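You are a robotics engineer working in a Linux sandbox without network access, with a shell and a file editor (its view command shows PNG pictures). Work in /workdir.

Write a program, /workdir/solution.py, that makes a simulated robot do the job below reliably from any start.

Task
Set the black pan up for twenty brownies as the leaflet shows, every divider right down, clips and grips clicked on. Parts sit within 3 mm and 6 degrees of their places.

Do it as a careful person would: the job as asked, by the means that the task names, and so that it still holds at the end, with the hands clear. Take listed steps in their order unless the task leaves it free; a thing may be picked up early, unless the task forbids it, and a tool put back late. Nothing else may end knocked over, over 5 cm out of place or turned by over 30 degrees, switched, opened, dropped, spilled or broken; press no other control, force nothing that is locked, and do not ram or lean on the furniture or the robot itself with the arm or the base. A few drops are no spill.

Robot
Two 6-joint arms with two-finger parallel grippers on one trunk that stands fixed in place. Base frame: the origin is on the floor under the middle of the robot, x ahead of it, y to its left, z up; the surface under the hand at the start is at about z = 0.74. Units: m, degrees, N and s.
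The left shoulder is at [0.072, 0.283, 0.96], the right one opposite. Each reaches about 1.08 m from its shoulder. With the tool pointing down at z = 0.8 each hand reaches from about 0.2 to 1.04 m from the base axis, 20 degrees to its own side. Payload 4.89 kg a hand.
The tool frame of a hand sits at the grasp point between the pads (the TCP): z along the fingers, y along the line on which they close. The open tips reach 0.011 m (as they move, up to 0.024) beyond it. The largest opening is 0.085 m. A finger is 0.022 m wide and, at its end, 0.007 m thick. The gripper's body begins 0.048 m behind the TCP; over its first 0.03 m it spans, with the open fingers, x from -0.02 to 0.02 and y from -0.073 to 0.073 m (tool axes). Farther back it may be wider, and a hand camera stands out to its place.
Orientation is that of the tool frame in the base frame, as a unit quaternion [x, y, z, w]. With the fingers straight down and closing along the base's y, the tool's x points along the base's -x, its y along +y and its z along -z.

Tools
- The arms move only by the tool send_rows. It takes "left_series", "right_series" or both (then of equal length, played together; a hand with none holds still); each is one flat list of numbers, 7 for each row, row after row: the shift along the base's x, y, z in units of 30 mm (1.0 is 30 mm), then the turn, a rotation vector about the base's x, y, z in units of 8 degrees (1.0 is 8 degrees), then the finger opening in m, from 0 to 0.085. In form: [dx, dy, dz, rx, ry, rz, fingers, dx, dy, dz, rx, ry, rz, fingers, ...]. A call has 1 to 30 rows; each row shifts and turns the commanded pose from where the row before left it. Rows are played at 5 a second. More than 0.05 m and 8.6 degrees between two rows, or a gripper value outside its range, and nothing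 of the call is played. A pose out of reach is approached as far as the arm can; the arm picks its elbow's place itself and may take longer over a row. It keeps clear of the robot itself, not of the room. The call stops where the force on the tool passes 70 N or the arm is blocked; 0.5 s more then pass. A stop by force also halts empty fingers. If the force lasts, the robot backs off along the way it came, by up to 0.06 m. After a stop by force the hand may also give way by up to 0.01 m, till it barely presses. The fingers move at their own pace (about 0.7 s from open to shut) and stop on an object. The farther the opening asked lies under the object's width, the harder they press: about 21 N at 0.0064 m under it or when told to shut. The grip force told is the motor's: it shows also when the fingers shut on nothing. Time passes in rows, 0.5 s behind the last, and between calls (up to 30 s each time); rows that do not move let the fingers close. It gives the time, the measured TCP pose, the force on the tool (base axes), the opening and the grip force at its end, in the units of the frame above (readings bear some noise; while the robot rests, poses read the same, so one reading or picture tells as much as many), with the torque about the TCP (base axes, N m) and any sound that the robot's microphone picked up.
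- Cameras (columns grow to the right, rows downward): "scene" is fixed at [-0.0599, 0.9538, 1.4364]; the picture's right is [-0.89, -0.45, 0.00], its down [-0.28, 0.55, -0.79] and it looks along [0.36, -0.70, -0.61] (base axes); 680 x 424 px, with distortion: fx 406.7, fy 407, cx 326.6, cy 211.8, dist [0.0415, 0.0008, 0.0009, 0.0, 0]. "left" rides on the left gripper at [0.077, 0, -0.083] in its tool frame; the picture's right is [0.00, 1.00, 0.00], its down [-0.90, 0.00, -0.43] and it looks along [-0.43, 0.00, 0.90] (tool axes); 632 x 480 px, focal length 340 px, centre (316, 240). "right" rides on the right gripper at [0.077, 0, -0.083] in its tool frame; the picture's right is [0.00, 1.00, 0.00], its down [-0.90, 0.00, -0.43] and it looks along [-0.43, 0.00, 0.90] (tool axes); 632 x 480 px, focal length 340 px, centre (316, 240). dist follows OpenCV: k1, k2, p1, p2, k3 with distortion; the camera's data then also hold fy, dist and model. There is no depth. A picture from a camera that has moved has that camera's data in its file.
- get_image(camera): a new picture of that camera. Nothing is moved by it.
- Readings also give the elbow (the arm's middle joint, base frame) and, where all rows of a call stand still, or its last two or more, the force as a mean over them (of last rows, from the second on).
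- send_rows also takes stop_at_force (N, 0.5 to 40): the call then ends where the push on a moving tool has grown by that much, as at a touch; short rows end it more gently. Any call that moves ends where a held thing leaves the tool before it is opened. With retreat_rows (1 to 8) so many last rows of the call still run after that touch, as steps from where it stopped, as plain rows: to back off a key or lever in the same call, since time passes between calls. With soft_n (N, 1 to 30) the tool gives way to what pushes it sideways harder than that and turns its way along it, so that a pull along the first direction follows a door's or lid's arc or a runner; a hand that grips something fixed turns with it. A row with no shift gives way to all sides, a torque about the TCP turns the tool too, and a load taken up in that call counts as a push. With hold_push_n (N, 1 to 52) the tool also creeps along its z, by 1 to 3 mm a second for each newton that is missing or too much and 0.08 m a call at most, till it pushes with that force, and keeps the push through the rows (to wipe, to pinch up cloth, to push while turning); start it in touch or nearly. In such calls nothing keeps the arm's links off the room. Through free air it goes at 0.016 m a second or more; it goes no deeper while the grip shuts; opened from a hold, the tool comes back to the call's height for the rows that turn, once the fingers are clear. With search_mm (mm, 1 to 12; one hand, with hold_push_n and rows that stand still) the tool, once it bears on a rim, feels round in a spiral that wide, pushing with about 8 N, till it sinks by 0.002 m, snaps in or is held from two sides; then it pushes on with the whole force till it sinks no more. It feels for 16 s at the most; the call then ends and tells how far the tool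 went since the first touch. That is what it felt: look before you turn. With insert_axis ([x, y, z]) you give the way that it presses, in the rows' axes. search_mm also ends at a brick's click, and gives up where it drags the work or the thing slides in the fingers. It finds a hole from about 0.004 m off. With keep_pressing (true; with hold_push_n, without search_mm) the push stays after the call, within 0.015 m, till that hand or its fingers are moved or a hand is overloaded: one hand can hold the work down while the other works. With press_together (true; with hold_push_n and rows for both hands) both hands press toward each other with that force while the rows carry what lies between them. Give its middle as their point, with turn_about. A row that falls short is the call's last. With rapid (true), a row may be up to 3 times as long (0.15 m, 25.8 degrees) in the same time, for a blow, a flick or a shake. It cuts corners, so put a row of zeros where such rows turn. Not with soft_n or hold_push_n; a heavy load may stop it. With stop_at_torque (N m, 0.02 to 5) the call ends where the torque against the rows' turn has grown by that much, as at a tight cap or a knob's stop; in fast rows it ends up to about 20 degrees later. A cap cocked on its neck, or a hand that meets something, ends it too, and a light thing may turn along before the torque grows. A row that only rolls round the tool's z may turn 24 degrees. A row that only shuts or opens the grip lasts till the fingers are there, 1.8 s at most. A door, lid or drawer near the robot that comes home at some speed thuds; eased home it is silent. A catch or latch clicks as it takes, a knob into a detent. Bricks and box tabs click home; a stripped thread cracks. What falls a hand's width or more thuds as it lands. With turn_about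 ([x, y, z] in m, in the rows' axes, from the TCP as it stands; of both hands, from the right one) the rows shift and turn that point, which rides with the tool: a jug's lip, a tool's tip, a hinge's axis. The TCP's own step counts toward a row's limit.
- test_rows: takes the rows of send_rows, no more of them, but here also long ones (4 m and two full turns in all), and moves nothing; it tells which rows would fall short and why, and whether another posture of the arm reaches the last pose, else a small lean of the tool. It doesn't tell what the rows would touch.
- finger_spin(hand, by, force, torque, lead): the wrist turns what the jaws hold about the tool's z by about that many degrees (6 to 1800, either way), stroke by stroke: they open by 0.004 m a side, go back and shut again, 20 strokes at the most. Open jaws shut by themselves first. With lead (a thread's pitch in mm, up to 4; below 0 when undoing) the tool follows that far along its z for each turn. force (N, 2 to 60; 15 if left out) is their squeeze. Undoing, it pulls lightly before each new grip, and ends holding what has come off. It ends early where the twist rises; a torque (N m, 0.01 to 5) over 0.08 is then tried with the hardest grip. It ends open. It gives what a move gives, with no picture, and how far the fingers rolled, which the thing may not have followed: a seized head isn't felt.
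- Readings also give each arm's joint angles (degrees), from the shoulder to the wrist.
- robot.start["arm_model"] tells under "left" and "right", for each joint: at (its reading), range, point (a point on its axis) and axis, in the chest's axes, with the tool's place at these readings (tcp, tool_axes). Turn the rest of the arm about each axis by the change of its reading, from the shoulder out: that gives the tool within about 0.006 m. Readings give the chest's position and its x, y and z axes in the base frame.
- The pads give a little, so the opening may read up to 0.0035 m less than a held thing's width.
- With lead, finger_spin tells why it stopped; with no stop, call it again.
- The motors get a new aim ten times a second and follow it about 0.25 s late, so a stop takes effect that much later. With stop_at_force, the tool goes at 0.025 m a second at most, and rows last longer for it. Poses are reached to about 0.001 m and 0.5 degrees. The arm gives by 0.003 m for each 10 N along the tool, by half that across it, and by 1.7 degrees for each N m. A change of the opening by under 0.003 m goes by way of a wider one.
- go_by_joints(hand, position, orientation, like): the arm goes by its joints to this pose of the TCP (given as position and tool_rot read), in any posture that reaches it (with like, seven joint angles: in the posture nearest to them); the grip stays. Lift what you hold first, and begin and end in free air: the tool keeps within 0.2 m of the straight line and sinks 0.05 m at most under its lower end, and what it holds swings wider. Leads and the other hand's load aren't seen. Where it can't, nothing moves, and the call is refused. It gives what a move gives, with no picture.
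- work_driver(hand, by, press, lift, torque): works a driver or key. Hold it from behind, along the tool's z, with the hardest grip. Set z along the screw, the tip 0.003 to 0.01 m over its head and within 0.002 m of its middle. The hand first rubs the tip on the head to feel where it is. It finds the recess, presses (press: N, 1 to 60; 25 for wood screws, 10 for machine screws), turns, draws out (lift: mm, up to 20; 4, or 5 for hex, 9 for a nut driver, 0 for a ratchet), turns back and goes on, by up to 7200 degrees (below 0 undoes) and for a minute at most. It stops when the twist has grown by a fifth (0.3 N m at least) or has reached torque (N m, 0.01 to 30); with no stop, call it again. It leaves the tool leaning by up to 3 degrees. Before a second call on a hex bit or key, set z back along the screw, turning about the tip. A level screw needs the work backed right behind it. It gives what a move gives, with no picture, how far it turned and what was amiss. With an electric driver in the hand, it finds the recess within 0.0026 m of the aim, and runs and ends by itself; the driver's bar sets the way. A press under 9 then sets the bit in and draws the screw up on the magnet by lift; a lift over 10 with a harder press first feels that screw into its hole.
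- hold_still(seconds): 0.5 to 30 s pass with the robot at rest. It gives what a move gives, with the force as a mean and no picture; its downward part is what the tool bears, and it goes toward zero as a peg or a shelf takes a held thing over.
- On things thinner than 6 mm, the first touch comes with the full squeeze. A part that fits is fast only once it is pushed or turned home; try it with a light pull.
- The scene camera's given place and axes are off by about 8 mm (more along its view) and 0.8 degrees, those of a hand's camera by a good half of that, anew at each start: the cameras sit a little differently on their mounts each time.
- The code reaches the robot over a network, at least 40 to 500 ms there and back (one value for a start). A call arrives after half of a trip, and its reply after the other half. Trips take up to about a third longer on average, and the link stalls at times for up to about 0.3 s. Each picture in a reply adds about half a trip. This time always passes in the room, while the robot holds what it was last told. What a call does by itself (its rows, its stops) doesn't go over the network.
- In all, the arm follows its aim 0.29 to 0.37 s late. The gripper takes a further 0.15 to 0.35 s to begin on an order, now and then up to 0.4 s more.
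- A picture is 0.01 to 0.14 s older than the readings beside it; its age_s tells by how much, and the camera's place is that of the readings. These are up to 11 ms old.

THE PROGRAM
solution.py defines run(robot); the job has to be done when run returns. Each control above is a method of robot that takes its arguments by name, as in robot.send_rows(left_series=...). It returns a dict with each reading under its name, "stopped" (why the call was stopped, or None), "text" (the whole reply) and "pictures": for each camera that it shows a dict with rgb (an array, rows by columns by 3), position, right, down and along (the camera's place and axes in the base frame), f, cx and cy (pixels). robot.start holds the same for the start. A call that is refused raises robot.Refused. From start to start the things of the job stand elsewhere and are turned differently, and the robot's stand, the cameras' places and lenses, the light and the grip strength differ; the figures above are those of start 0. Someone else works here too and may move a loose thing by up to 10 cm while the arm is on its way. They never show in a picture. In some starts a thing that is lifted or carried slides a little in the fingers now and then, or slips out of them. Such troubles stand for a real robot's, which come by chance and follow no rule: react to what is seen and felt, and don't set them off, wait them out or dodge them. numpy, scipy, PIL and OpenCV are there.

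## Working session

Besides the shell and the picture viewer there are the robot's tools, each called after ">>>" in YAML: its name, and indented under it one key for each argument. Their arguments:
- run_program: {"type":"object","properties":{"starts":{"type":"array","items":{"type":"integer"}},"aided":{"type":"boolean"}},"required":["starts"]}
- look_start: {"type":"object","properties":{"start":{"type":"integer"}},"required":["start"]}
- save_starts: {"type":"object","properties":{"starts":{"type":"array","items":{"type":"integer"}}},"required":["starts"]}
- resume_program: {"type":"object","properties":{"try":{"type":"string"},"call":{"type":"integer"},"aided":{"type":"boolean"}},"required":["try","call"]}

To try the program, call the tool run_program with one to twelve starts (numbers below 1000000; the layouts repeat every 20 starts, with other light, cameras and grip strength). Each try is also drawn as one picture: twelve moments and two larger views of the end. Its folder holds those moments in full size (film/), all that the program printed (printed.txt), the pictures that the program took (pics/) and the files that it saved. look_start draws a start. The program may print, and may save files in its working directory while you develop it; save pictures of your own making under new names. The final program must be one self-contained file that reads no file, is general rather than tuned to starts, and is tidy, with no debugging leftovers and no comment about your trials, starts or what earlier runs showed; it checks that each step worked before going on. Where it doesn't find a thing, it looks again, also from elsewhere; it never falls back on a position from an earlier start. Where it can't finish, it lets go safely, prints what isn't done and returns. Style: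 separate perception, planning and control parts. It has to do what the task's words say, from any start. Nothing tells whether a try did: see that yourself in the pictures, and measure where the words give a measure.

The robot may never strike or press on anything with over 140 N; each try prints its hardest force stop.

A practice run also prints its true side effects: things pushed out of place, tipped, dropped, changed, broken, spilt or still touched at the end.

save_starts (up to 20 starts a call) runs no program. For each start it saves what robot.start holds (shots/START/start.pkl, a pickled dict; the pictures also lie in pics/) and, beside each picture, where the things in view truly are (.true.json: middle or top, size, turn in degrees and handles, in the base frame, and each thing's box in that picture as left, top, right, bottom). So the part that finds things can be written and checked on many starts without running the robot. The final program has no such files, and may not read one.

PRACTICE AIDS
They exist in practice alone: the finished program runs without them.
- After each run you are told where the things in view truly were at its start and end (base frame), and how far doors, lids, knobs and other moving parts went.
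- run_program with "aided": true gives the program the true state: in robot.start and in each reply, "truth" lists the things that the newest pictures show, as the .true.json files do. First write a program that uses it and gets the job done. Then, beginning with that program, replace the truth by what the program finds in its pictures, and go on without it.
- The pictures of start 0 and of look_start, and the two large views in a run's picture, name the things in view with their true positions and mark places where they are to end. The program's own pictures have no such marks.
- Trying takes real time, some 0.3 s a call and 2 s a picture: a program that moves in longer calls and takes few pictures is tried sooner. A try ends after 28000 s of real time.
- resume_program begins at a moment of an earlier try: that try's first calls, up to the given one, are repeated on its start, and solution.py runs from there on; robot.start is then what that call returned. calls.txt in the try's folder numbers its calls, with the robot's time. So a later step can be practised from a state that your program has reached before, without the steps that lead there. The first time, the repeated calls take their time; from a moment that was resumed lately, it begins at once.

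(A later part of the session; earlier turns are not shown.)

```bash
cd /workdir && cat src/b_perception.py
```

```text
# ======================================================================================
# Perception
# ======================================================================================

CAMERA_TILT = 25.5
CAMERA_IN_TOOL = pose(0.077, 0, -0.083, pitch=-CAMERA_TILT) @ pose(yaw=90)
ORIENTATIONS = 8
HIDDEN_SLITS = 0.15


def freedom(x, y, z, roll, pitch, yaw):
    """How far a pose may be off along (mm) and about (degrees) its own axes."""
    return np.r_[np.array([x, y, z]) * MM, np.radians([roll, pitch, yaw])]


STANDING = freedom(20, 20, 0.01, 0.005, 0.005, 20)
ANY_WAY = freedom(20, 20, 20, 20, 20, 20)
MOUNT_PLAY = freedom(4, 4, 4, 0.5, 0.5, 0.5)


def orientation(along):
    """Which of the orientations an edge has that runs this way in a picture."""
    return np.round(np.arctan2(along[..., 0], -along[..., 1]) * ORIENTATIONS / np.pi).astype(int) % ORIENTATIONS


class Camera:
    """What is learnt about one hand's camera: its seat on the mount and its colour of the table."""

    def __init__(self):
        self.mount = np.eye(4)
        self.white = None


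class View:
    """One picture of a hand's camera, with the pose of the tool that took it."""

    def __init__(self, camera, picture, tcp, opening, other_hand):
        self.camera = camera
        self.focal = np.array([picture['f'], picture.get('fy', picture['f'])])
        self.centre = np.array([picture['cx'], picture['cy']]) - 0.5
        rgb = np.asarray(picture['rgb'], np.float32)
        if picture.get('dist') is not None:
            matrix = np.array([[self.focal[0], 0, self.centre[0]], [0, self.focal[1], self.centre[1]], [0, 0, 1]])
            rgb = cv2.undistort(rgb, matrix, np.array(picture['dist'], float))
        axes = Rotation.from_matrix(np.array([picture['right'], picture['down'], picture['along']]).T)
        self.tool = pose(*tcp)
        self.tool[:3, :3] = axes.as_matrix() @ CAMERA_IN_TOOL[:3, :3].T
        self.size = np.array(rgb.shape[1::-1])
        self.blind = self._mask([(self.tool, gripper_boxes(opening)[3:]), other_hand])
        if camera.white is None:
            pixels = rgb[~self.blind]
            low, high = np.percentile(pixels.sum(1), (50, 85))
            camera.white = np.median(pixels[(pixels.sum(1) >= low) & (pixels.sum(1) <= high)], axis=0)
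        self.rgb = cv2.GaussianBlur(rgb, (0, 0), 0.5) / camera.white
        self.familiar = np.zeros((ORIENTATIONS, *self.size[::-1]), np.uint8)
        self._signals, self._responses = {}, {}

    @property
    def eye(self):
        return self.tool @ CAMERA_IN_TOOL @ self.camera.mount

    def project(self, points):
        local = apply(inverse(self.eye), points)
        return local[..., :2] / np.maximum(local[..., 2:], 1e-3) * self.focal + self.centre, local[..., 2]

    def rays(self, pixels):
        return np.c_[(pixels - self.centre) / self.focal, np.ones(len(pixels))] @ self.eye[:3, :3].T

    def shows(self, pixels, depths, border=4):
        inside = (depths > 0.02) & (pixels > border).all(-1) & (pixels < self.size - 1 - border).all(-1)
        return inside & ~self.at(self.blind, pixels)

    def at(self, image, pixels, *layer):
        index = np.clip(pixels + 0.5, 0, self.size - 1).astype(np.int32)
        return image[(*layer, index[..., 1], index[..., 0])]

    def _mask(self, bodies, margin=4):
        mask = np.zeros(self.size[::-1], np.uint8)
        for frame, boxes in bodies:
            for points in corners(boxes):
                pixels, depths = self.project(apply(frame, points))
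                if (depths > 0.005).sum() >= 3:
                    cv2.fillConvexPoly(mask, cv2.convexHull(pixels[depths > 0.005].astype(np.int32)), 1)
        return cv2.dilate(mask, np.ones((2 * margin + 1,) * 2, np.uint8)) > 0

    def discount(self, others):
        """Keeps the edges of things whose places are known out of later searches."""
        self.familiar[:], self._responses = 0, {}
        for shape, frame in others:
            pixels, depths = self.project(apply(frame, box_edges(shape.boxes)))
            for start, end in pixels[(depths > 0.02).all(1)]:
                for layer in orientation(end - start) + np.arange(-1, 2):
                    cv2.line(self.familiar[layer % ORIENTATIONS], np.rint(start).astype(int), np.rint(end).astype(int), 1, 4)

    def signal(self, colour):
        """An image that is high on things of this colour. Steel mirrors, so it has none of its own."""
        if colour not in self._signals:
            r, g, b = np.moveaxis(self.rgb, 2, 0)
            excess = {'teal': (g, r), 'red': (r, g), 'brass': (g, b), 'wood': (r, b)}
            if colour in excess:
                more, less = excess[colour]
                image = np.clip((more - less) / (more + less + 0.1) / 0.3, 0, 1)[..., None]
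            else:
                image = 1 - self.rgb.mean(2, keepdims=True) if colour == 'black' else self.rgb
            self._signals[colour] = np.ascontiguousarray(image, np.float32)
        return self._signals[colour]

    def likeness(self, colour):
        """From 0 to 1, how much each pixel looks like the colour."""
        key = 'like ' + colour
        if key not in self._signals:
            r, g, b = np.moveaxis(cv2.GaussianBlur(self.rgb, (0, 0), 1.0), 2, 0)
            light = (r + g + b) / 3
            grey = np.maximum(np.abs(r - b), np.abs(r - g)) / (light + 0.15) < 0.25
            self._signals[key] = {
                'black': grey & (light < 0.45),
                'steel': grey & (light > 0.22),
                'teal': (g > 1.25 * r + 0.02) & (b > 1.15 * r),
                'red': (r > 1.6 * g + 0.03) & (b > 0.55 * g),
                'brass': (g > 1.5 * b + 0.02) & (r > g) & (r < 1.6 * g),
                'wood': (r > 1.35 * b + 0.02) & (r < 1.75 * g),
            }[colour].astype(np.float32)
        return self._signals[key]

    def response(self, colour, reach):
        """For each orientation, how strongly an edge of it shows within `reach` pixels."""
        if (colour, reach) not in self._responses:
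            image = cv2.GaussianBlur(self.signal(colour), (0, 0), 0.8).reshape(*self.size[::-1], -1)
            gy, gx = np.gradient(image, axis=(0, 1))
            best = (gx ** 2 + gy ** 2).argmax(2)[..., None]
            gx, gy = (np.take_along_axis(g, best, 2)[..., 0] for g in (gx, gy))
            strength = np.clip(np.hypot(gx, gy) / (0.03 if colour == 'steel' else 0.08), 0, 1) * ~self.blind
            direction = np.arctan2(gy, gx)
            disc = cv2.getStructuringElement(cv2.MORPH_ELLIPSE, (2 * reach - 1,) * 2)
            layers = [strength * np.cos(direction - k * np.pi / ORIENTATIONS) ** 16 * (1 - 0.8 * self.familiar[k])
                      for k in range(ORIENTATIONS)]
            self._responses[colour, reach] = np.array(
                [cv2.GaussianBlur(cv2.dilate(layer.astype(np.float32), disc), (0, 0), reach / 2) for layer in layers])
        return self._responses[colour, reach]


def contour(view, shape, frame, others):
    """The points of the shape's edges at which, in this view, it ends against something else.

    Gives the points (shape's frame), their pixels, and the normals that point off the shape.
    """
    points = apply(frame, shape.points)
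    pixels, depths = view.project(points)
    along = view.project(points + shape.directions @ frame[:3, :3].T * MM)[0] - pixels
    length = np.linalg.norm(along, axis=1)
    keep = view.shows(pixels, depths) & (length * depths > 0.3 * MM * view.focal[0])
    index, pixels, depths = np.flatnonzero(keep), pixels[keep], depths[keep]
    normals = along[keep][:, ::-1] * [-1, 1] / length[keep, None]

    def depth(boxes, where, offset):
        return first_hit(apply(inverse(where), view.eye[:3, 3]), view.rays(pixels + offset * normals) @ where[:3, :3], boxes)

    plus, minus = depth(shape.boxes, frame, 0.1), depth(shape.boxes, frame, -0.1)
    normals = np.where((plus > minus)[:, None], normals, -normals)
    keep = (np.abs(np.minimum(plus, minus) - depths) < 2 * MM) & np.isinf(np.maximum(plus, minus))
    index, pixels, depths, normals = index[keep], pixels[keep], depths[keep], normals[keep]
    keep = np.isinf(depth(shape.boxes, frame, 2.0))
    for other, where in others:
        keep &= np.minimum(depth(other.boxes, where, 1.5), depth(other.boxes, where, -1.5)) > depths - 1.5 * MM
    return shape.points[index[keep]], pixels[keep], normals[keep]


def edge_offsets(view, colour, pixels, normals, reach):
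    """How far along each normal the picture's edge lies (NaN for none); near and strong edges win."""
    step = 0.25
    offsets = np.arange(-reach - 1.25, reach + 1.3, step)
    sideways = normals[:, ::-1] * [-1, 1]
    profile = 0
    for shift in (-1.5, 0, 1.5):
        grid = (pixels[:, None] + offsets[:, None] * normals[:, None] + shift * sideways[:, None]).astype(np.float32)
        values = cv2.remap(view.signal(colour), grid[..., 0], grid[..., 1], cv2.INTER_CUBIC, borderMode=cv2.BORDER_REPLICATE)
        profile = profile + values.reshape(len(pixels), len(offsets), -1) / 3
    drop = profile[:, :-6] - profile[:, 6:]
    slope = np.sqrt((drop ** 2).mean(2)) if colour == 'steel' else np.maximum(drop[..., 0], 0)
    offsets = offsets[4:-4]
    before, here, after = slope[:, :-2], slope[:, 1:-1], slope[:, 2:]
    peak = (here >= before) & (here > after) & (here > (0.025 if colour == 'steel' else 0.06))
    merit = np.where(peak, np.sqrt(here) * np.exp(-(offsets / reach) ** 2), 0)
    rows, best = np.arange(len(pixels)), merit.argmax(1)
    a, b, c = before[rows, best], here[rows, best], after[rows, best]
    return np.where(merit[rows, best] > 0, offsets[best] + step / 2 * (a - c) / np.minimum(a - 2 * b + c, -1e-9), np.nan)


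class Fit:
    """A fitted pose, the share of the expected edge points that show, their number, and its uncertainty."""

    def __init__(self, frame, support, count, spread):
        self.pose, self.support, self.count, self.spread = frame, support, count, spread

    def holds(self, support=0.6, count=30):
        return self.support >= support and self.count >= count


def fit(views, shape, frame, play=STANDING, others=(), reaches=(8, 5, 3, 2, 2), calibrate=False):
    """Moves the shape till its contour lies on the pictures' edges.

    With `calibrate` the cameras' mounts are fitted along with it.
    """
    cameras = list({id(view.camera): view.camera for view in views}.values()) if calibrate else []
    prior = 1 / np.concatenate([play, [0.4]] + [MOUNT_PLAY] * len(cameras)) ** 2
    guess, swell, support, count, information = frame, 0.0, 0.0, 0, np.diag(prior)
    for reach in reaches:
        matches, count = [], 0
        for view in views:
            points, pixels, normals = contour(view, shape, frame, others)
            if len(points):
                offsets = edge_offsets(view, shape.colour, pixels + swell * normals, normals, reach) + swell
                found = np.isfinite(offsets)
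                matches.append((view, points[found], (pixels + offsets[:, None] * normals)[found], normals[found]))
                count += len(points)
        if sum(len(match[1]) for match in matches) < 6:
            return Fit(guess, 0.0, count, play)
        for _ in range(4):
            rows, misses = [], []
            for view, points, targets, normals in matches:
                local = apply(inverse(view.eye) @ frame, points)
                pull = normals * view.focal / local[:, 2:]
                pull = np.c_[pull, -(pull * local[:, :2]).sum(1) / local[:, 2]]
                on_shape = pull @ view.eye[:3, :3].T @ frame[:3, :3]
                on_mount = -np.c_[pull, np.cross(local, pull)]
                rows.append(np.hstack([on_shape, np.cross(points, on_shape), np.ones((len(points), 1))]
                                      + [on_mount * (camera is view.camera) for camera in cameras]))
                misses.append(((targets - view.project(apply(frame, points))[0]) * normals).sum(1) - swell)
            rows, misses = np.vstack(rows), np.concatenate(misses)
            weights = 0.5 / (1 + (misses / max(0.5, reach / 4)) ** 2)
            state = np.concatenate([untwist(inverse(guess) @ frame), [swell]] + [untwist(c.mount) for c in cameras])
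            information = rows.T @ (rows * weights[:, None]) + np.diag(prior)
            step = np.linalg.solve(information, rows.T @ (weights * misses) - prior * state)
            frame, swell = frame @ twist(step[:6]), float(np.clip(swell + step[6], -1.2, 1.2))
            for camera, change in zip(cameras, step[7:].reshape(-1, 6)):
                camera.mount = camera.mount @ twist(change)
        support = (np.abs(misses) < 1.2).sum() / count
    return Fit(frame, support, count, np.sqrt(np.diag(np.linalg.inv(information))[:6]))


def rate(views, shape, frames, reach):
    """For many poses at once, how well the shape's colour and outline show there (0 to 1)."""
    points, directions = shape.outline
    scores = []

    def project(view, chunk, model):
        relative = (inverse(view.eye) @ chunk).astype(np.float32)
        local = model.astype(np.float32) @ relative[:, :3, :3].transpose(0, 2, 1) + relative[:, None, :3, 3]
        pixels = local[..., :2] / np.maximum(local[..., 2:], 1e-3) * np.float32(view.focal) + np.float32(view.centre)
        return pixels, view.shows(pixels, local[..., 2])

    for chunk in np.array_split(frames, 1 + len(frames) // 3000):
        total = count = 0
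        for view in views:
            pixels, seen = project(view, chunk, shape.patches)
            total, count = total + (view.at(view.likeness(shape.colour), pixels) * seen).sum(1), count + seen.sum(1)
        score = (total + 0.2) / (count + 0.5)
        likely = score > 0.4
        total = count = 0
        for view in views:
            pixels, seen = project(view, chunk[likely], points)
            layer = orientation(project(view, chunk[likely], points + directions * 5 * MM)[0] - pixels)
            total, count = total + (view.at(view.response(shape.colour, reach), pixels, layer) * seen).sum(1), count + seen.sum(1)
        score[likely] *= total / np.maximum(count + 4, 0.7 * len(points))
        scores.append(score * likely)
    return np.concatenate(scores)


def distinct(frames, scores, shape, number, apart):
    """The best-rated poses that differ from each other; half a turn makes no difference."""
    extent = np.diag(shape.size) / 2
    chosen = []
    for index in np.argsort(-scores)[:3000]:
        middle, axes = apply(frames[index], shape.middle), extent @ frames[index][:3, :3].T
        if all(np.linalg.norm(middle - m) + np.minimum(np.linalg.norm(axes - a, axis=1), np.linalg.norm(axes + a, axis=1)).max()
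               > apart for _, m, a in chosen):
            chosen.append((index, middle, axes))
            if len(chosen) == number:
                break
    return frames[[index for index, _, _ in chosen]]


def climb(views, shape, frame, play, random):
    """Improves a pose by trying ever smaller changes. Gives the pose and its rating."""
    free = (play > freedom(1, 1, 1, 1, 1, 1)) * np.r_[[1.0] * 3, np.minimum(1 / shape.size.max() * 2, [40] * 3)]
    for reach, size in ((6, 6 * MM), (6, 4 * MM), (4, 3 * MM), (2, 2 * MM), (2, 1 * MM)):
        steps = random.normal(size=(40 * np.count_nonzero(free), 6)) * free * size
        steps[0] = 0
        changes = np.tile(np.eye(4), (len(steps), 1, 1))
        changes[:, :3, :3], changes[:, :3, 3] = Rotation.from_rotvec(steps[:, 3:]).as_matrix(), steps[:, :3]
        scores = rate(views, shape, frame @ changes, reach)
        frame = frame @ changes[scores.argmax()]
    return frame, scores.max()


def search(views, shape, frames, play=STANDING, others=(), number=8):
    """Looks for the shape at and near these poses. Gives (rating, fit) pairs, the best first."""
    if not len(frames):
        return []
    random, found = np.random.default_rng(0), []
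    for frame in distinct(frames, rate(views, shape, frames, 6), shape, number, 0.02):
        frame, _ = climb(views, shape, frame, play, random)
        result = fit(views, shape, frame, play, others, reaches=(4, 3, 2, 2))
        found.append((rate(views, shape, result.pose[None], 2)[0], result))
    return sorted(found, key=lambda pair: -pair[0] * pair[1].support)


def standing_poses(views, shape, centre, radius, turn=180):
    """Upright poses on the table round a place, wherever the views show some of the shape's colour."""
    size = shape.size.max()
    step = np.clip(size / 20, 5 * MM, 12 * MM)
    line = np.arange(-radius, radius + step / 2, step)
    places = np.stack(np.meshgrid(line + centre[0], line + centre[1], [TABLE_Z]), -1).reshape(-1, 3)
    likely = np.zeros(len(places), bool)
    for view in views:
        pixels, depths = view.project(places + [0, 0, shape.patches[:, 2].mean()])
        near = cv2.dilate(view.likeness(shape.colour), np.ones((5, 5), np.uint8))
        likely |= view.shows(pixels, depths) & (view.at(near, pixels) > 0) | (size > 0.1) & view.at(view.blind, pixels)
    turns = np.array([pose(yaw=yaw) for yaw in np.arange(0, turn, np.degrees(2 * step / size))])
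    frames = np.tile(turns, (likely.sum(), 1, 1))
    frames[:, :3, 3] = np.repeat(places[likely], len(turns), axis=0)
    return frames


def straight_edges(views, colour, centre, radius, number=60):
    """Straight edges in space near a place that several views agree on, as pairs of end points."""
    heights = TABLE_Z + np.arange(0, 0.12, 0.006)
    lows, highs = (grid.ravel() for grid in np.meshgrid(*[np.arange(len(heights))] * 2))
    shares = np.linspace(0.1, 0.9, 7)[:, None]
    found = []
    for source in views:
        image = np.clip(source.signal(colour).mean(2) * 170, 0, 255).astype(np.uint8)
        segments = cv2.createLineSegmentDetector().detect(image)[0]
        for ends in () if segments is None else segments.reshape(-1, 2, 2):
            length, rays, eye = np.linalg.norm(ends[1] - ends[0]), source.rays(ends), source.eye[:3, 3]
            if length < 18 or rays[:, 2].max() > -0.2:
                continue
            first, last = (eye + np.outer(heights - eye[2], ray / ray[2]) for ray in rays)
            if np.linalg.norm((first[5] + last[5])[:2] / 2 - centre[:2]) > radius:
                continue
            points, score = first[lows, None] * (1 - shares) + last[highs, None] * shares, 0
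            for view in views:
                pixels, depths = view.project(points)
                strength = view.at(view.response(colour, 2), pixels, orientation(pixels[:, -1:] - pixels[:, :1]))
                score = score + np.where(view.shows(pixels, depths), strength, 0.3).mean(1)
            best = (score - 0.01 * np.abs(lows - highs)).argmax()
            found.append((score[best] + length / 400, first[lows[best]], last[highs[best]]))
    return [ends for _, *ends in sorted(found, key=lambda edge: -edge[0])[:number]]


def fallen_poses(views, shape, centre, radius):
    """Poses of a long part, lying any way, that put one of its long edges on an edge in the views."""
    frames = [np.empty((0, 4, 4))]
    for first, last in straight_edges(views, shape.colour, centre, radius):
        x, y, z = last - first
        line = pose(*(first + last) / 2, np.degrees(np.arctan2(y, x)), np.degrees(np.arctan2(-z, np.hypot(x, y))))
        slack = max(0.005, shape.size[0] - np.linalg.norm(last - first)) / 2
        rolls = np.array([line @ pose(roll=roll) for roll in range(0, 360, 15)])
        frames += [rolls @ pose(shift, shape.high[1]) for shift in np.linspace(-slack, slack, 3 + int(slack / 0.006))]
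    return np.concatenate(frames)


def slit_contrast(views, shape, frame):
    """How clearly the notches or the groove show where this pose has them; None if they face away."""
    contrasts = []
    for view in views:
        pixels, depths = view.project(apply(frame, shape.slits))
        to_eye = apply(inverse(frame), view.eye[:3, 3])
        facing = abs(to_eye[1]) if shape in (LONG, SHORT) else -to_eye[2]
        seen = view.shows(pixels, depths).all(1)
        if facing > 0.3 * np.linalg.norm(to_eye) and seen.any():
            before, middle, after = np.log(view.at(view.rgb, pixels[seen]) + 0.05).transpose(1, 0, 2)
            ridge = np.abs(middle - (before + after) / 2) - np.abs(before - after) / 2
            contrasts.append(np.maximum(ridge, 0).mean())
    return max(contrasts, default=None)


def right_way_round(views, shape, frame, others):
    """Of the poses that fill about the same space, the one whose slits show, or else are hidden."""
    candidates = []
    for roll in (0, 180) if shape in (LONG, SHORT) else (0, 90, 180, 270):
        rolled = frame @ pose(*shape.middle, roll=roll) @ pose(*-shape.middle)
        result = fit(views, shape, rolled, ANY_WAY, others, reaches=(4, 3, 2, 2))
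        contrast = slit_contrast(views, shape, result.pose)
        candidates.append((HIDDEN_SLITS if contrast is None else contrast, result))
    return max(candidates, key=lambda pair: pair[0] + 0.3 * pair[1].support)[1].pose


def best_fit(views, shape, frame, play, others):
    """The best fit near a pose that may be a centimetre off."""
    fits = [fit(views, shape, frame, play, others, reaches=(4, 3, 2, 2))]
    if fits[0].support < 0.85:
        fits += [fit(views, shape, frame, play, others, reaches=(12, 8, 5, 3, 2, 2))]
        fits += [result for _, result in search(views, shape, frame[None], play, others)]
    return max(fits, key=lambda result: result.support)


def recognise(views, world, thing, frames, play):
    """The pose, at or near one of these, at which the views show the thing; None if there is none."""
    for rating, result in search(views, thing.shape, frames, play, world.others(thing)):
        if rating > 0.2 and result.holds() and world.clearance(thing.shape.boxes, result.pose, thing) > -3 * MM:
            return result.pose
    return None


def brassiness(views, frame):
    """How much brass shows where a short divider at this pose would be."""
    shares = []
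    for view in views:
        pixels, depths = view.project(apply(frame, SHORT.patches))
        shares += list(view.at(view.likeness('brass'), pixels)[view.shows(pixels, depths)])
    return np.mean(shares) if shares else 0.0
```

```bash
cd /workdir && cat src/c_planning.py src/d_control.py
```

```text
# ======================================================================================
# Planning
# ======================================================================================

SIDE = {'left': 1, 'right': -1}
WRIST_TURN = 160
APPROACH = 0.04


class Seat:
    """Where a part belongs in its base. `lip` is how far above that it first meets its guides."""

    def __init__(self, shape, base, x, y, z, yaw, lip):
        self.shape, self.base, self.lip = shape, base, lip * MM
        self.frame = pose(x * MM, y * MM, z * MM, yaw)
        self.part = None

    @property
    def pose(self):
        return self.base.pose @ self.frame


def leaflet_steps(world):
    """The seats in the order in which the leaflet fills them."""
    return ([Seat(INSERT, world.pan, 0, 0, 7, 0, 49.2)]
            + [Seat(LONG, world.insert, 0, y, 3, 0, 39 if y else 77) for y in LONG_ROWS]
            + [Seat(SHORT, world.insert, x, 0, 3, 90, 40) for x in SHORT_ROWS]
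            + [Seat(CLIP, world.pan, 0, side * 96.2, 51, 0, 6) for side in (1, -1)]
            + [Seat(GRIP, world.pan, side * 152.4, 0, 48, 90, 8) for side in (1, -1)])


def holder_slots():
    return [pose(0, k * 33 * MM, 8 * MM) for k in range(-3, 4)]


def attitude(hand, frame):
    """The tool's lean from straight down (about x and y), the arm's bearing, and the wrist's turn from it."""
    axis = np.cross([0, 0, -1], frame[:3, 2])
    lean = axis / max(np.linalg.norm(axis), 1e-9) * np.arccos(np.clip(-frame[2, 2], -1, 1))
    yaw = heading(twist(np.r_[0, 0, 0, -lean]) @ frame @ FINGERS_DOWN)
    x, y = apply(frame, [0, 0, -0.242])[:2] - (0.06, 0.42 * SIDE[hand])
    bearing = np.degrees(np.arctan2(y, x) + SIDE[hand] * np.arcsin(min(1, 0.134 / np.hypot(x, y))))
    return np.r_[np.degrees(lean[:2]), bearing, wrap(yaw - bearing)]


def between(hand, start, goal, stride, swing=7.5):
    """Tool poses from start to goal in even steps, turning the way round that the wrist allows."""
    first, last = (attitude(hand, frame) @ [[1, 0, 0], [0, 1, 0], [0, 0, 1], [0, 0, 1]] for frame in (start, goal))
    count = int(np.ceil(max(distance(start, goal) / stride, np.linalg.norm(last - first) / swing, 1)))
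    frames = []
    for share in np.linspace(0, 1, count + 1):
        lean_x, lean_y, yaw = first + (last - first) * share
        frames.append(twist(np.radians([0, 0, 0, lean_x, lean_y, 0])) @ pose(yaw=yaw) @ FINGERS_DOWN)
        frames[-1][:3, 3] = start[:3, 3] + (goal[:3, 3] - start[:3, 3]) * share
    return frames


def strain(hand, frame):
    """How awkward a tool pose is for a hand: about 0 is easy, infinity is beyond its wrist."""
    lean_x, lean_y, _, turn = attitude(hand, frame)
    if abs(turn) > WRIST_TURN:
        return np.inf
    return (turn / WRIST_TURN) ** 2 + (np.hypot(lean_x, lean_y) / 30) ** 2 + 3 * (0.2 - SIDE[hand] * frame[1, 3])


def parking(hand):
    return pose(0.42, 0.6 * SIDE[hand], 1.05) @ FINGERS_DOWN


def viewpoint(target, yaw, slant, reach):
    """The tool pose whose camera looks at the target along the heading `yaw`, `slant` off the vertical."""
    frame = pose(yaw=yaw, pitch=CAMERA_TILT - slant) @ FINGERS_DOWN
    eye = frame @ CAMERA_IN_TOOL
    frame[:3, 3] = target - eye[:3, 2] * reach - eye[:3, 3]
    return frame


def route(world, hand, start, goal, opening, load=None):
    """Waypoints to the goal: straight if that is free, else up, across at the lowest free height, and down."""
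    fingers, carried = gripper_boxes(opening), [load.part] if load else []

    def room(frame):
        result = world.clearance(fingers, frame, *carried)
        return min(result, world.clearance(load.part.shape.boxes, frame @ load.pose, *carried)) if load else result

    def free(first, last, margin):
        return all(room(frame) > margin for frame in between(hand, first, last, 0.02, 10))

    if free(start, goal, 0.025):
        return [goal]
    for level in np.arange(min(start[2, 3], goal[2, 3]), 1.15, 0.01):
        up, over = (raised(frame, max(0, level - frame[2, 3])) for frame in (start, goal))
        if free(up, over, 0.015 if load else 0.025):
            break
    return [frame for frame, end in ((up, start), (over, goal)) if distance(frame, end) > MM] + [goal]


class Grasp:
    """A tool pose in a part's frame. `roll` is how far round the part's length it comes from the top."""

    def __init__(self, frame, width, opening, roll, cost):
        self.frame, self.width, self.opening, self.roll, self.cost = frame, width, opening, roll, cost

    def squared(self, in_hand):
        """The pose of the part in the hand once the pads have centred it and turned it flat."""
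        return twist(untwist(in_hand @ self.frame) * [1, 0, 1, 0, 1, 0]) @ inverse(self.frame)


class Load:
    """A part in a hand, with its pose in the tool frame."""

    def __init__(self, part, grasp, in_hand):
        self.part, self.grasp, self.pose = part, grasp, in_hand

    def tool_at(self, part_pose):
        return part_pose @ inverse(self.pose)


def grasps(shape):
    """All the ways to take hold of a shape."""
    size = shape.high - shape.low
    if shape is INSERT:
        sites = [(pose(side * 117.5 * MM, 0, size[2], yaw=90), 3 * MM, 38 * MM, 0, 0) for side in (1, -1)]
    else:
        sites = []
        for roll, offset in itertools.product((0, 90, 180, 270), np.array([0, 0.2, -0.2, 0.35, -0.35]) * size[0]):
            width, height = size[[2, 1] if roll % 180 else [1, 2]]
            top = pose(*shape.middle) @ pose(roll=roll) @ pose(offset, 0, height / 2)
            sites.append((top, width, height, roll, 12 * abs(offset) / size[0]))
    deepest = {INSERT: 25 * MM, SHORT: 17.5 * MM}.get(shape, 20 * MM)
    result = []
    for (top, width, height, roll, cost), lean, flip, (spare, tight) in itertools.product(
            sites, (0, 15, -15, 30, -30), (0, 180), ((18 * MM, 0), (7 * MM, 2))):
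        depth = min(deepest, height - min(3 * MM, 0.15 * height) - 11 * MM * abs(np.sin(np.radians(lean))))
        if depth > min(7 * MM, 0.8 * height):
            frame = top @ pose(z=-depth, yaw=flip, pitch=lean) @ FINGERS_DOWN @ pose(z=-tip_reach(width))
            result.append(Grasp(frame, width, width + spare, roll, cost + tight))
    return result


def fingers_fit(world, part, tool, grasp, opening):
    """Whether the hand has room at the tool pose and on its way there."""
    return all(world.clearance(gripper_boxes(width), tool @ pose(z=-back), part) > -0.5 * MM
               for width, back in ((grasp.width, 0), (opening, 0), (opening, APPROACH / 2), (opening, APPROACH)))


def pick_choices(world, part):
    """(cost, hand, grasp) for each way in which the part can be taken where it lies."""
    choices = []
    for grasp in grasps(part.shape):
        tool = part.pose @ grasp.frame
        if tool[2, 2] < -0.6 and fingers_fit(world, part, tool, grasp, grasp.opening):
            choices += [(grasp.cost + strain(hand, tool), hand, grasp) for hand in HANDS]
    return sorted((choice for choice in choices if np.isfinite(choice[0])), key=lambda choice: choice[0])


def seat_choices(hand, grasp, tool, seat):
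    """(cost, turn) for each way round in which a part, so held, can go into its seat."""
    choices = []
    for turn in (np.eye(4), HALF_TURN):
        there = seat.pose @ turn @ grasp.frame
        choices.append((strain(hand, there) + angle(tool, there) / 180, turn))
    return sorted((choice for choice in choices if np.isfinite(choice[0])), key=lambda choice: choice[0])


def tipped(home, shape, end, height, shift, degrees):
    """A pose above `home`, shifted toward one end (+1 or -1) and with the other end tipped up."""
    corner = pose(x=end * shape.high[0])
    return home @ pose(end * shift, 0, height) @ corner @ pose(pitch=end * degrees) @ inverse(corner)


# ======================================================================================
# Control
# ======================================================================================

WIDE_OPEN = 0.085


class Setback(Exception):
    """A step didn't work; the job looks again and retries."""


class Arm:
    """One arm with its gripper and camera. `readings` is shared with the other arm."""

    def __init__(self, robot, hand, readings, world):
        self.robot, self.hand, self.readings, self.world = robot, hand, readings, world
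        self.camera, self.other, self.load = Camera(), None, None
        self.asked = min(WIDE_OPEN, self.opening)
        self.sounds = ''

    @property
    def pose(self):
        frame = pose(*self.readings[self.hand + '_position'])
        frame[:3, :3] = Rotation.from_quat(self.readings[self.hand + '_tool_rot']).as_matrix()
        return frame

    @property
    def opening(self):
        return self.readings[self.hand + '_opening']

    def _rows(self, frames):
        return [[*(after[:3, 3] - before[:3, 3]) / 0.03, *np.degrees(untwist(after @ inverse(before))[3:]) / 8, self.asked]
                for before, after in zip(frames, frames[1:])]

    def _series(self, rows):
        return {self.hand + '_series': [float(value) for row in rows for value in row]}

    def _send(self, rows, **options):
        """Plays the rows and tells whether they were stopped."""
        stopped = None
        while rows and not stopped:
            reply = self.robot.send_rows(**self._series(rows[:30]), **options)
            self.readings.update(reply)
            self.sounds += str(reply.get('heard') or '')
            stopped, rows = reply['stopped'], rows[30:]
        if self.load:
            part = self.load.part
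            self.world.put(part, self.pose @ self.load.pose)
            if self.opening < self.load.grasp.width * 0.45 or 'left the tool' in (stopped or ''):
                self.load, part.lost = None, True
                raise Setback(f'the {part.shape.name} slipped out of the fingers')
        return bool(stopped)

    def reaches(self, *goals):
        """Whether the tool can pass through these poses, one after the other."""
        stops = [self.pose, *goals]
        rows = [row for start, goal in zip(stops, stops[1:]) for row in self._rows(between(self.hand, start, goal, 0.4, 70))]
        try:
            return 'fall short' not in self.robot.test_rows(**self._series(rows))['text']
        except self.robot.Refused:
            return False

    def move(self, goal, stride=0.03, still=0):
        """Goes straight to the goal through free air."""
        self._send(self._rows(between(self.hand, self.pose, goal, stride) + [goal] * still))
        if distance(self.pose, goal) > 0.012 or angle(self.pose, goal) > 4:
            raise Setback(f'the {self.hand} hand fell short of its goal')

    def travel(self, goal, still=0):
        """Goes to the goal round whatever is in the way."""
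        *way, _ = route(self.world, self.hand, self.pose, goal, max(self.asked, self.opening), self.load)
        for frame in way:
            self.move(frame, 0.025 if self.load else 0.035)
        self.move(goal, 0.025 if self.load else 0.035, still)

    def settle(self, goal):
        """Closes in on a near goal till the readings agree with it."""
        for _ in range(3):
            if distance(self.pose, goal) < 0.8 * MM and angle(self.pose, goal) < 0.3:
                return
            self._send(self._rows(between(self.hand, self.pose, goal, 5 * MM, 1.5) + [goal]), soft_n=30)

    def feel(self, goal, force, stride=4 * MM, give=30):
        """Goes slowly toward the goal, giving way sideways above `give`. Tells whether a touch stopped it."""
        return self._send(self._rows(between(self.hand, self.pose, goal, stride, 1.5)), stop_at_force=force, soft_n=give)

    def grip(self, opening):
        self.asked = float(opening)
        self._send(self._rows([self.pose] * 2))

    def let_go(self):
        """Opens the fingers a little and draws them off the part."""
        load, self.load = self.load, None
        self.grip(load.grasp.width + 0.01)
        self.move(self.pose @ pose(z=-APPROACH), 0.015)

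    def look(self):
        reply = self.robot.get_image(camera=self.hand)
        self.readings.update(reply)
        return View(self.camera, reply['pictures'][self.hand], self.pose[:3, 3], self.opening,
                    (self.other.pose, gripper_boxes(self.other.opening)))
```

```bash
cd /workdir && cat src/e_job.py
```

```text
# ======================================================================================
# The job
# ======================================================================================

ATTEMPTS = 6
TABLE_MIDDLE, TABLE_RADIUS = (0.48, 0.17), 0.55
OVERVIEWS = ((('left', 0.47, 0.5, 0), ('right', 0.45, -0.04, 0)),
             (('right', 0.45, -0.3, 0), ('right', 0.5, 0.1, 80), ('left', 0.45, 0.25, -80), ('left', 0.55, 0.68, 0)))
BARELY = freedom(0.7, 0.7, 0.3, 0.1, 0.1, 0.3)
IN_ITS_BASE = freedom(2, 2, 0.01, 0.005, 0.005, 1)
A_LITTLE = freedom(4, 4, 4, 3, 3, 3)
TIP_ANGLE, TIP_BIAS = 5, 2 * MM
HOVER = 14 * MM


class Job:
    def __init__(self, robot):
        self.world, readings = World(), dict(robot.start)
        left, right = (Arm(robot, hand, readings, self.world) for hand in HANDS)
        left.other, right.other = right, left
        self.arms = {'left': left, 'right': right}
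        self.seats = leaflet_steps(self.world)

    # Looking ---------------------------------------------------------------------------

    def park(self, arm):
        if distance(arm.pose, parking(arm.hand)) > 0.02:
            arm.travel(parking(arm.hand))

    def use(self, hand):
        """That arm, with the other one out of its way."""
        self.park(self.arms[hand].other)
        return self.arms[hand]

    def aim(self, arm, target, yaws, slant, reach):
        """Turns the camera on the target along the first heading that the arm can take; tells whether it could."""
        for extra, yaw in itertools.product((0, 0.07), yaws):
            tool = viewpoint(target, yaw, slant, reach + extra)
            if (np.isfinite(strain(arm.hand, tool)) and self.world.clearance(gripper_boxes(WIDE_OPEN), tool) > 0.03
                    and arm.reaches(tool)):
                arm.asked = WIDE_OPEN
                arm.travel(tool, still=2)
                return True
        return False

    def look_round(self, arm, target, directions):
        """Views of the target from those of the (heading, slant, distance) that the arm can take."""
        return [arm.look() for yaw, slant, reach in directions if self.aim(arm, target, [yaw], slant, reach)]

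    def overview(self, spots):
        return [view for hand, x, y, yaw in spots
                for view in self.look_round(self.use(hand), np.array([x, y, TABLE_Z]), [(yaw, 0, 0.48)])]

    def refit(self, views, thing):
        """Corrects a thing's pose from good views of it."""
        standing = tilt(thing.pose) < 0.5 and abs(thing.pose[2, 3] - TABLE_Z) < 0.5 * MM
        play = IN_ITS_BASE if thing.on else STANDING if standing else A_LITTLE
        result = best_fit(views, thing.shape, thing.pose, play, self.world.others(thing))
        if not result.holds():
            self.lose(thing)
        self.world.put(thing, result.pose)

    def confirm(self, views, thing):
        """Makes sure that whatever the views show of a thing is where it should be."""
        result = fit(views, thing.shape, thing.pose, BARELY, self.world.others(thing), reaches=(4, 3, 2))
        if result.count >= 25 and result.support < 0.35:
            self.lose(thing)

    def lose(self, thing):
        thing.lost, thing.on = True, None
        raise Setback(f'the {thing.shape.name} is not where it was')

    def spot(self, views, thing, centre, radius):
        """Searches the views for a thing; tells whether it shows."""
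        frame = recognise(views, self.world, thing, standing_poses(views, thing.shape, centre, radius), STANDING)
        if frame is not None:
            self.world.put(thing, frame if thing.pose is None else nearest_turn(frame, thing.pose))
        return frame is not None

    def find(self, thing):
        """Looks for a lost thing, first round its last place and then all over the table."""
        if thing.pose is not None:
            place = np.r_[thing.middle[:2], TABLE_Z + 0.02]
            arm = self.use('left' if place[1] > 0.05 else 'right')
            views = self.look_round(arm, place, [(-60, 15, 0.4), (0, 0, 0.42), (60, 15, 0.4)])
            if self.spot(views, thing, place, 0.2):
                return
        views = []
        for spots in OVERVIEWS:
            views += self.overview(spots)
            if self.spot(views, thing, TABLE_MIDDLE, TABLE_RADIUS):
                return
        raise Setback(f'the {thing.shape.name} is nowhere to be seen')

    def calibrate(self):
        """Finds the pan and fits both cameras' mounts to views of it from all sides. Gives the overviews."""
        overviews = []
        for spots in OVERVIEWS:
            overviews += self.overview(spots)
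            for _, rough in search(overviews, PAN, standing_poses(overviews, PAN, TABLE_MIDDLE, 0.3), number=3)[:1]:
                across = wrap(heading(rough.pose) - 90, 180)
                directions = [(across - 90, 0, 0.27), (across, 25, 0.36), (across + 90, 0, 0.27), (across + 90, 30, 0.36)]
                views = [view for hand in ('right', 'left')
                         for view in self.look_round(self.use(hand), apply(rough.pose, PAN.middle), directions)]
                result = fit(views + overviews, PAN, rough.pose, reaches=(14, 10, 6, 4, 3, 2, 2), calibrate=True)
                if result.holds(0.75):
                    self.world.put(self.world.pan, result.pose)
                    return overviews
                for arm in self.arms.values():
                    arm.camera.mount = np.eye(4)
        raise Setback('the pan is nowhere to be seen')

    def survey(self):
        overviews = self.calibrate()
        for thing in self.world.things:
            if thing.lost and thing.shape not in (LONG, SHORT) and not self.spot(overviews, thing, TABLE_MIDDLE, TABLE_RADIUS):
                self.find(thing)
        self.read_holder()

    def read_holder(self):
        """Notes which slots hold the brass dividers and which the steel ones."""
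        world, holder = self.world, self.world.holder
        across = wrap(heading(holder.pose) - 90, 180)
        views = self.look_round(self.use('right' if holder.middle[1] < 0.1 else 'left'), holder.middle,
                                [(across, 20, 0.33), (across + 90, 0, 0.33)])
        self.refit(views, holder)
        slots = sorted((holder.pose @ slot for slot in holder_slots()), key=lambda slot: brassiness(views, slot))
        for divider, slot in zip([thing for thing in world.things if thing.shape in (LONG, SHORT)], slots):
            world.put(divider, slot)
            divider.on = holder
        self.refit(views, holder)

    def review_pan(self, arm):
        """Measures the pan and the insert in it from above, and gives the views."""
        pan, insert = self.world.pan, self.world.insert
        across = wrap(heading(pan.pose) - 90, 180)
        if not self.aim(arm, pan.middle, [across, across + 90, across - 90], 5, 0.3):
            raise Setback('the pan cannot be seen from above')
        views = [arm.look()]
        self.refit(views, pan)
        if insert.on is pan:
            self.refit(views, insert)
        return views

    # Taking ----------------------------------------------------------------------------

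    def choose(self, seat):
        """The free part for a seat: one that has strayed goes first, else the nearest."""
        taken = [other.part for other in self.seats]
        free = [thing for thing in self.world.things if thing.shape is seat.shape and thing not in taken]
        return min(free, key=lambda thing: (thing.on is not None, distance(thing.pose, seat.pose)))

    def plan(self, part, seat):
        """An arm, a grasp and a way round with which the part gets from where it is into its seat."""
        for _, hand, grasp in pick_choices(self.world, part):
            tool = part.pose @ grasp.frame
            for _, turn in seat_choices(hand, grasp, tool, seat) if grasp.roll == 0 else ():
                there = seat.pose @ turn @ grasp.frame
                if self.use(hand).reaches(raised(tool, 0.08), tool, raised(tool, 0.08), raised(there, 0.1), there):
                    return self.arms[hand], grasp, turn
        raise Setback(f'the {part.shape.name} cannot be reached')

    def pick(self, arm, part, grasp):
        witness = part.on or part
        yaw = heading(part.pose @ grasp.frame @ FINGERS_DOWN)
        if self.aim(arm, witness.middle, [yaw, 0, yaw + 180], 10, 0.19 if witness.shape in (CLIP, GRIP) else 0.33):
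            self.refit([arm.look()], witness)
        tool = part.pose @ grasp.frame
        arm.asked = grasp.opening
        arm.travel(tool @ pose(z=-APPROACH))
        arm.settle(tool @ pose(z=-APPROACH + 5 * MM))
        arm.feel(tool, 5)
        held = distance(arm.pose, tool) < 3 * MM
        if held:
            tool = arm.pose
            arm.grip(0)
            held = max(grasp.width * 0.45, grasp.width - 4 * MM) < arm.opening < grasp.width + 2 * MM
        try:
            if not held:
                self.lose(part)
            in_hand = grasp.squared(inverse(tool) @ part.pose)
            self.world.put(part, arm.pose @ in_hand)
            self.confirm([arm.look()], witness)
        except Setback:
            arm.grip(grasp.opening)
            arm.move(arm.pose @ pose(z=-APPROACH), 0.015)
            raise
        part.on, arm.load = None, Load(part, grasp, in_hand)
        arm.feel(raised(arm.pose, 0.02), 15)

    # Seating ---------------------------------------------------------------------------

    def height_left(self, arm, home):
        return apply(inverse(home) @ arm.pose @ arm.load.pose, [0, 0, 0])[2]

    def lean_in(self, arm, seat, home):
        """Dips one end in, feels for the wall at that end, levels the part and lowers it."""
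        load, shape = arm.load, seat.shape
        end = -1 if load.grasp.frame[0, 3] > 0 else 1

        def tool(height, shift, degrees):
            return load.tool_at(tipped(home, shape, end, height, shift, degrees))

        dipped = seat.lip - 5 * MM
        arm.settle(tool(seat.lip + HOVER, -TIP_BIAS, TIP_ANGLE))
        if arm.feel(tool(dipped, -TIP_BIAS, TIP_ANGLE), 2, stride=2 * MM):
            return False
        arm.feel(tool(dipped, 6 * MM, TIP_ANGLE), 1.5, stride=0.6 * MM)
        shift = end * apply(inverse(home) @ arm.pose @ load.pose, [end * shape.high[0], 0, 0])[0] - shape.high[0] - 0.5 * MM
        if arm.feel(tool(dipped, shift, 0), 3, stride=2 * MM):
            return False
        arm.feel(tool(-4 * MM, shift, 0), 4, give=2)
        return self.height_left(arm, home) < 13 * MM

    def slot_in(self, arm, seat, home):
        """Lowers a short divider till the fingers stand on the long ones; it drops the rest when let go."""
        arm.settle(arm.load.tool_at(raised(home, seat.lip + HOVER)))
        arm.feel(arm.load.tool_at(raised(home, 14 * MM)), 4, give=2)
        return self.height_left(arm, home) < 28 * MM

    def click_on(self, arm, seat, home):
        arm.settle(arm.load.tool_at(raised(home, seat.lip + HOVER)))
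        arm.sounds = ''
        arm.feel(arm.load.tool_at(raised(home, -8 * MM)), 9, stride=2 * MM, give=2)
        return 'snap' in arm.sounds

    def press_down(self, arm, home):
        """Presses on a divider's top edge with the shut fingers; tells whether it is right down."""
        tool = nearest_turn(home @ pose(z=40 * MM + tip_reach(0)) @ FINGERS_DOWN, arm.pose)
        arm.grip(0)
        arm.feel(raised(tool, -4 * MM), 6, give=2)
        height = arm.pose[2, 3] - tool[2, 3]
        arm.move(raised(arm.pose, APPROACH))
        return abs(height) < 2.2 * MM

    def place(self, arm, seat, turn):
        load, world = arm.load, self.world
        part, home = load.part, seat.pose @ turn
        method = {INSERT: self.lean_in, LONG: self.lean_in, SHORT: self.slot_in}.get(seat.shape, self.click_on)
        arm.travel(load.tool_at(raised(home, seat.lip + HOVER + 4 * MM)), still=2)
        self.confirm([arm.look()], world.pan)
        if not method(arm, seat, home):
            arm.feel(raised(arm.pose, seat.lip + 2 * HOVER - self.height_left(arm, home)), 15)
            raise Setback(f'the {part.shape.name} does not go in')
        arm.let_go()
        world.put(part, home)
        if seat.shape in (LONG, SHORT) and not self.press_down(arm, home):
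            self.lose(part)
        part.on = seat.base
        views = self.review_pan(arm)
        self.confirm(views, part)
        seat.part = part

    def fill(self, seat):
        for thing in self.world.things:
            if thing.lost:
                self.find(thing)
        part = self.choose(seat)
        arm, grasp, turn = self.plan(part, seat)
        self.pick(arm, part, grasp)
        self.place(arm, seat, turn)

    def attempt(self, step, *arguments):
        for _ in range(ATTEMPTS):
            try:
                step(*arguments)
                return True
            except Setback as setback:
                print('Setback:', setback)
                for arm in self.arms.values():
                    if arm.load:
                        return False
        return False

    def run(self):
        if self.attempt(self.survey):
            all(self.attempt(self.fill, seat) for seat in self.seats)
        for arm in self.arms.values():
            self.park(arm)
        missing = [seat.shape.name for seat in self.seats if seat.part is None]
        print('Not in place: ' + ', '.join(missing) if missing else 'The pan is set up.')


def run(robot):
    Job(robot).run()
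```

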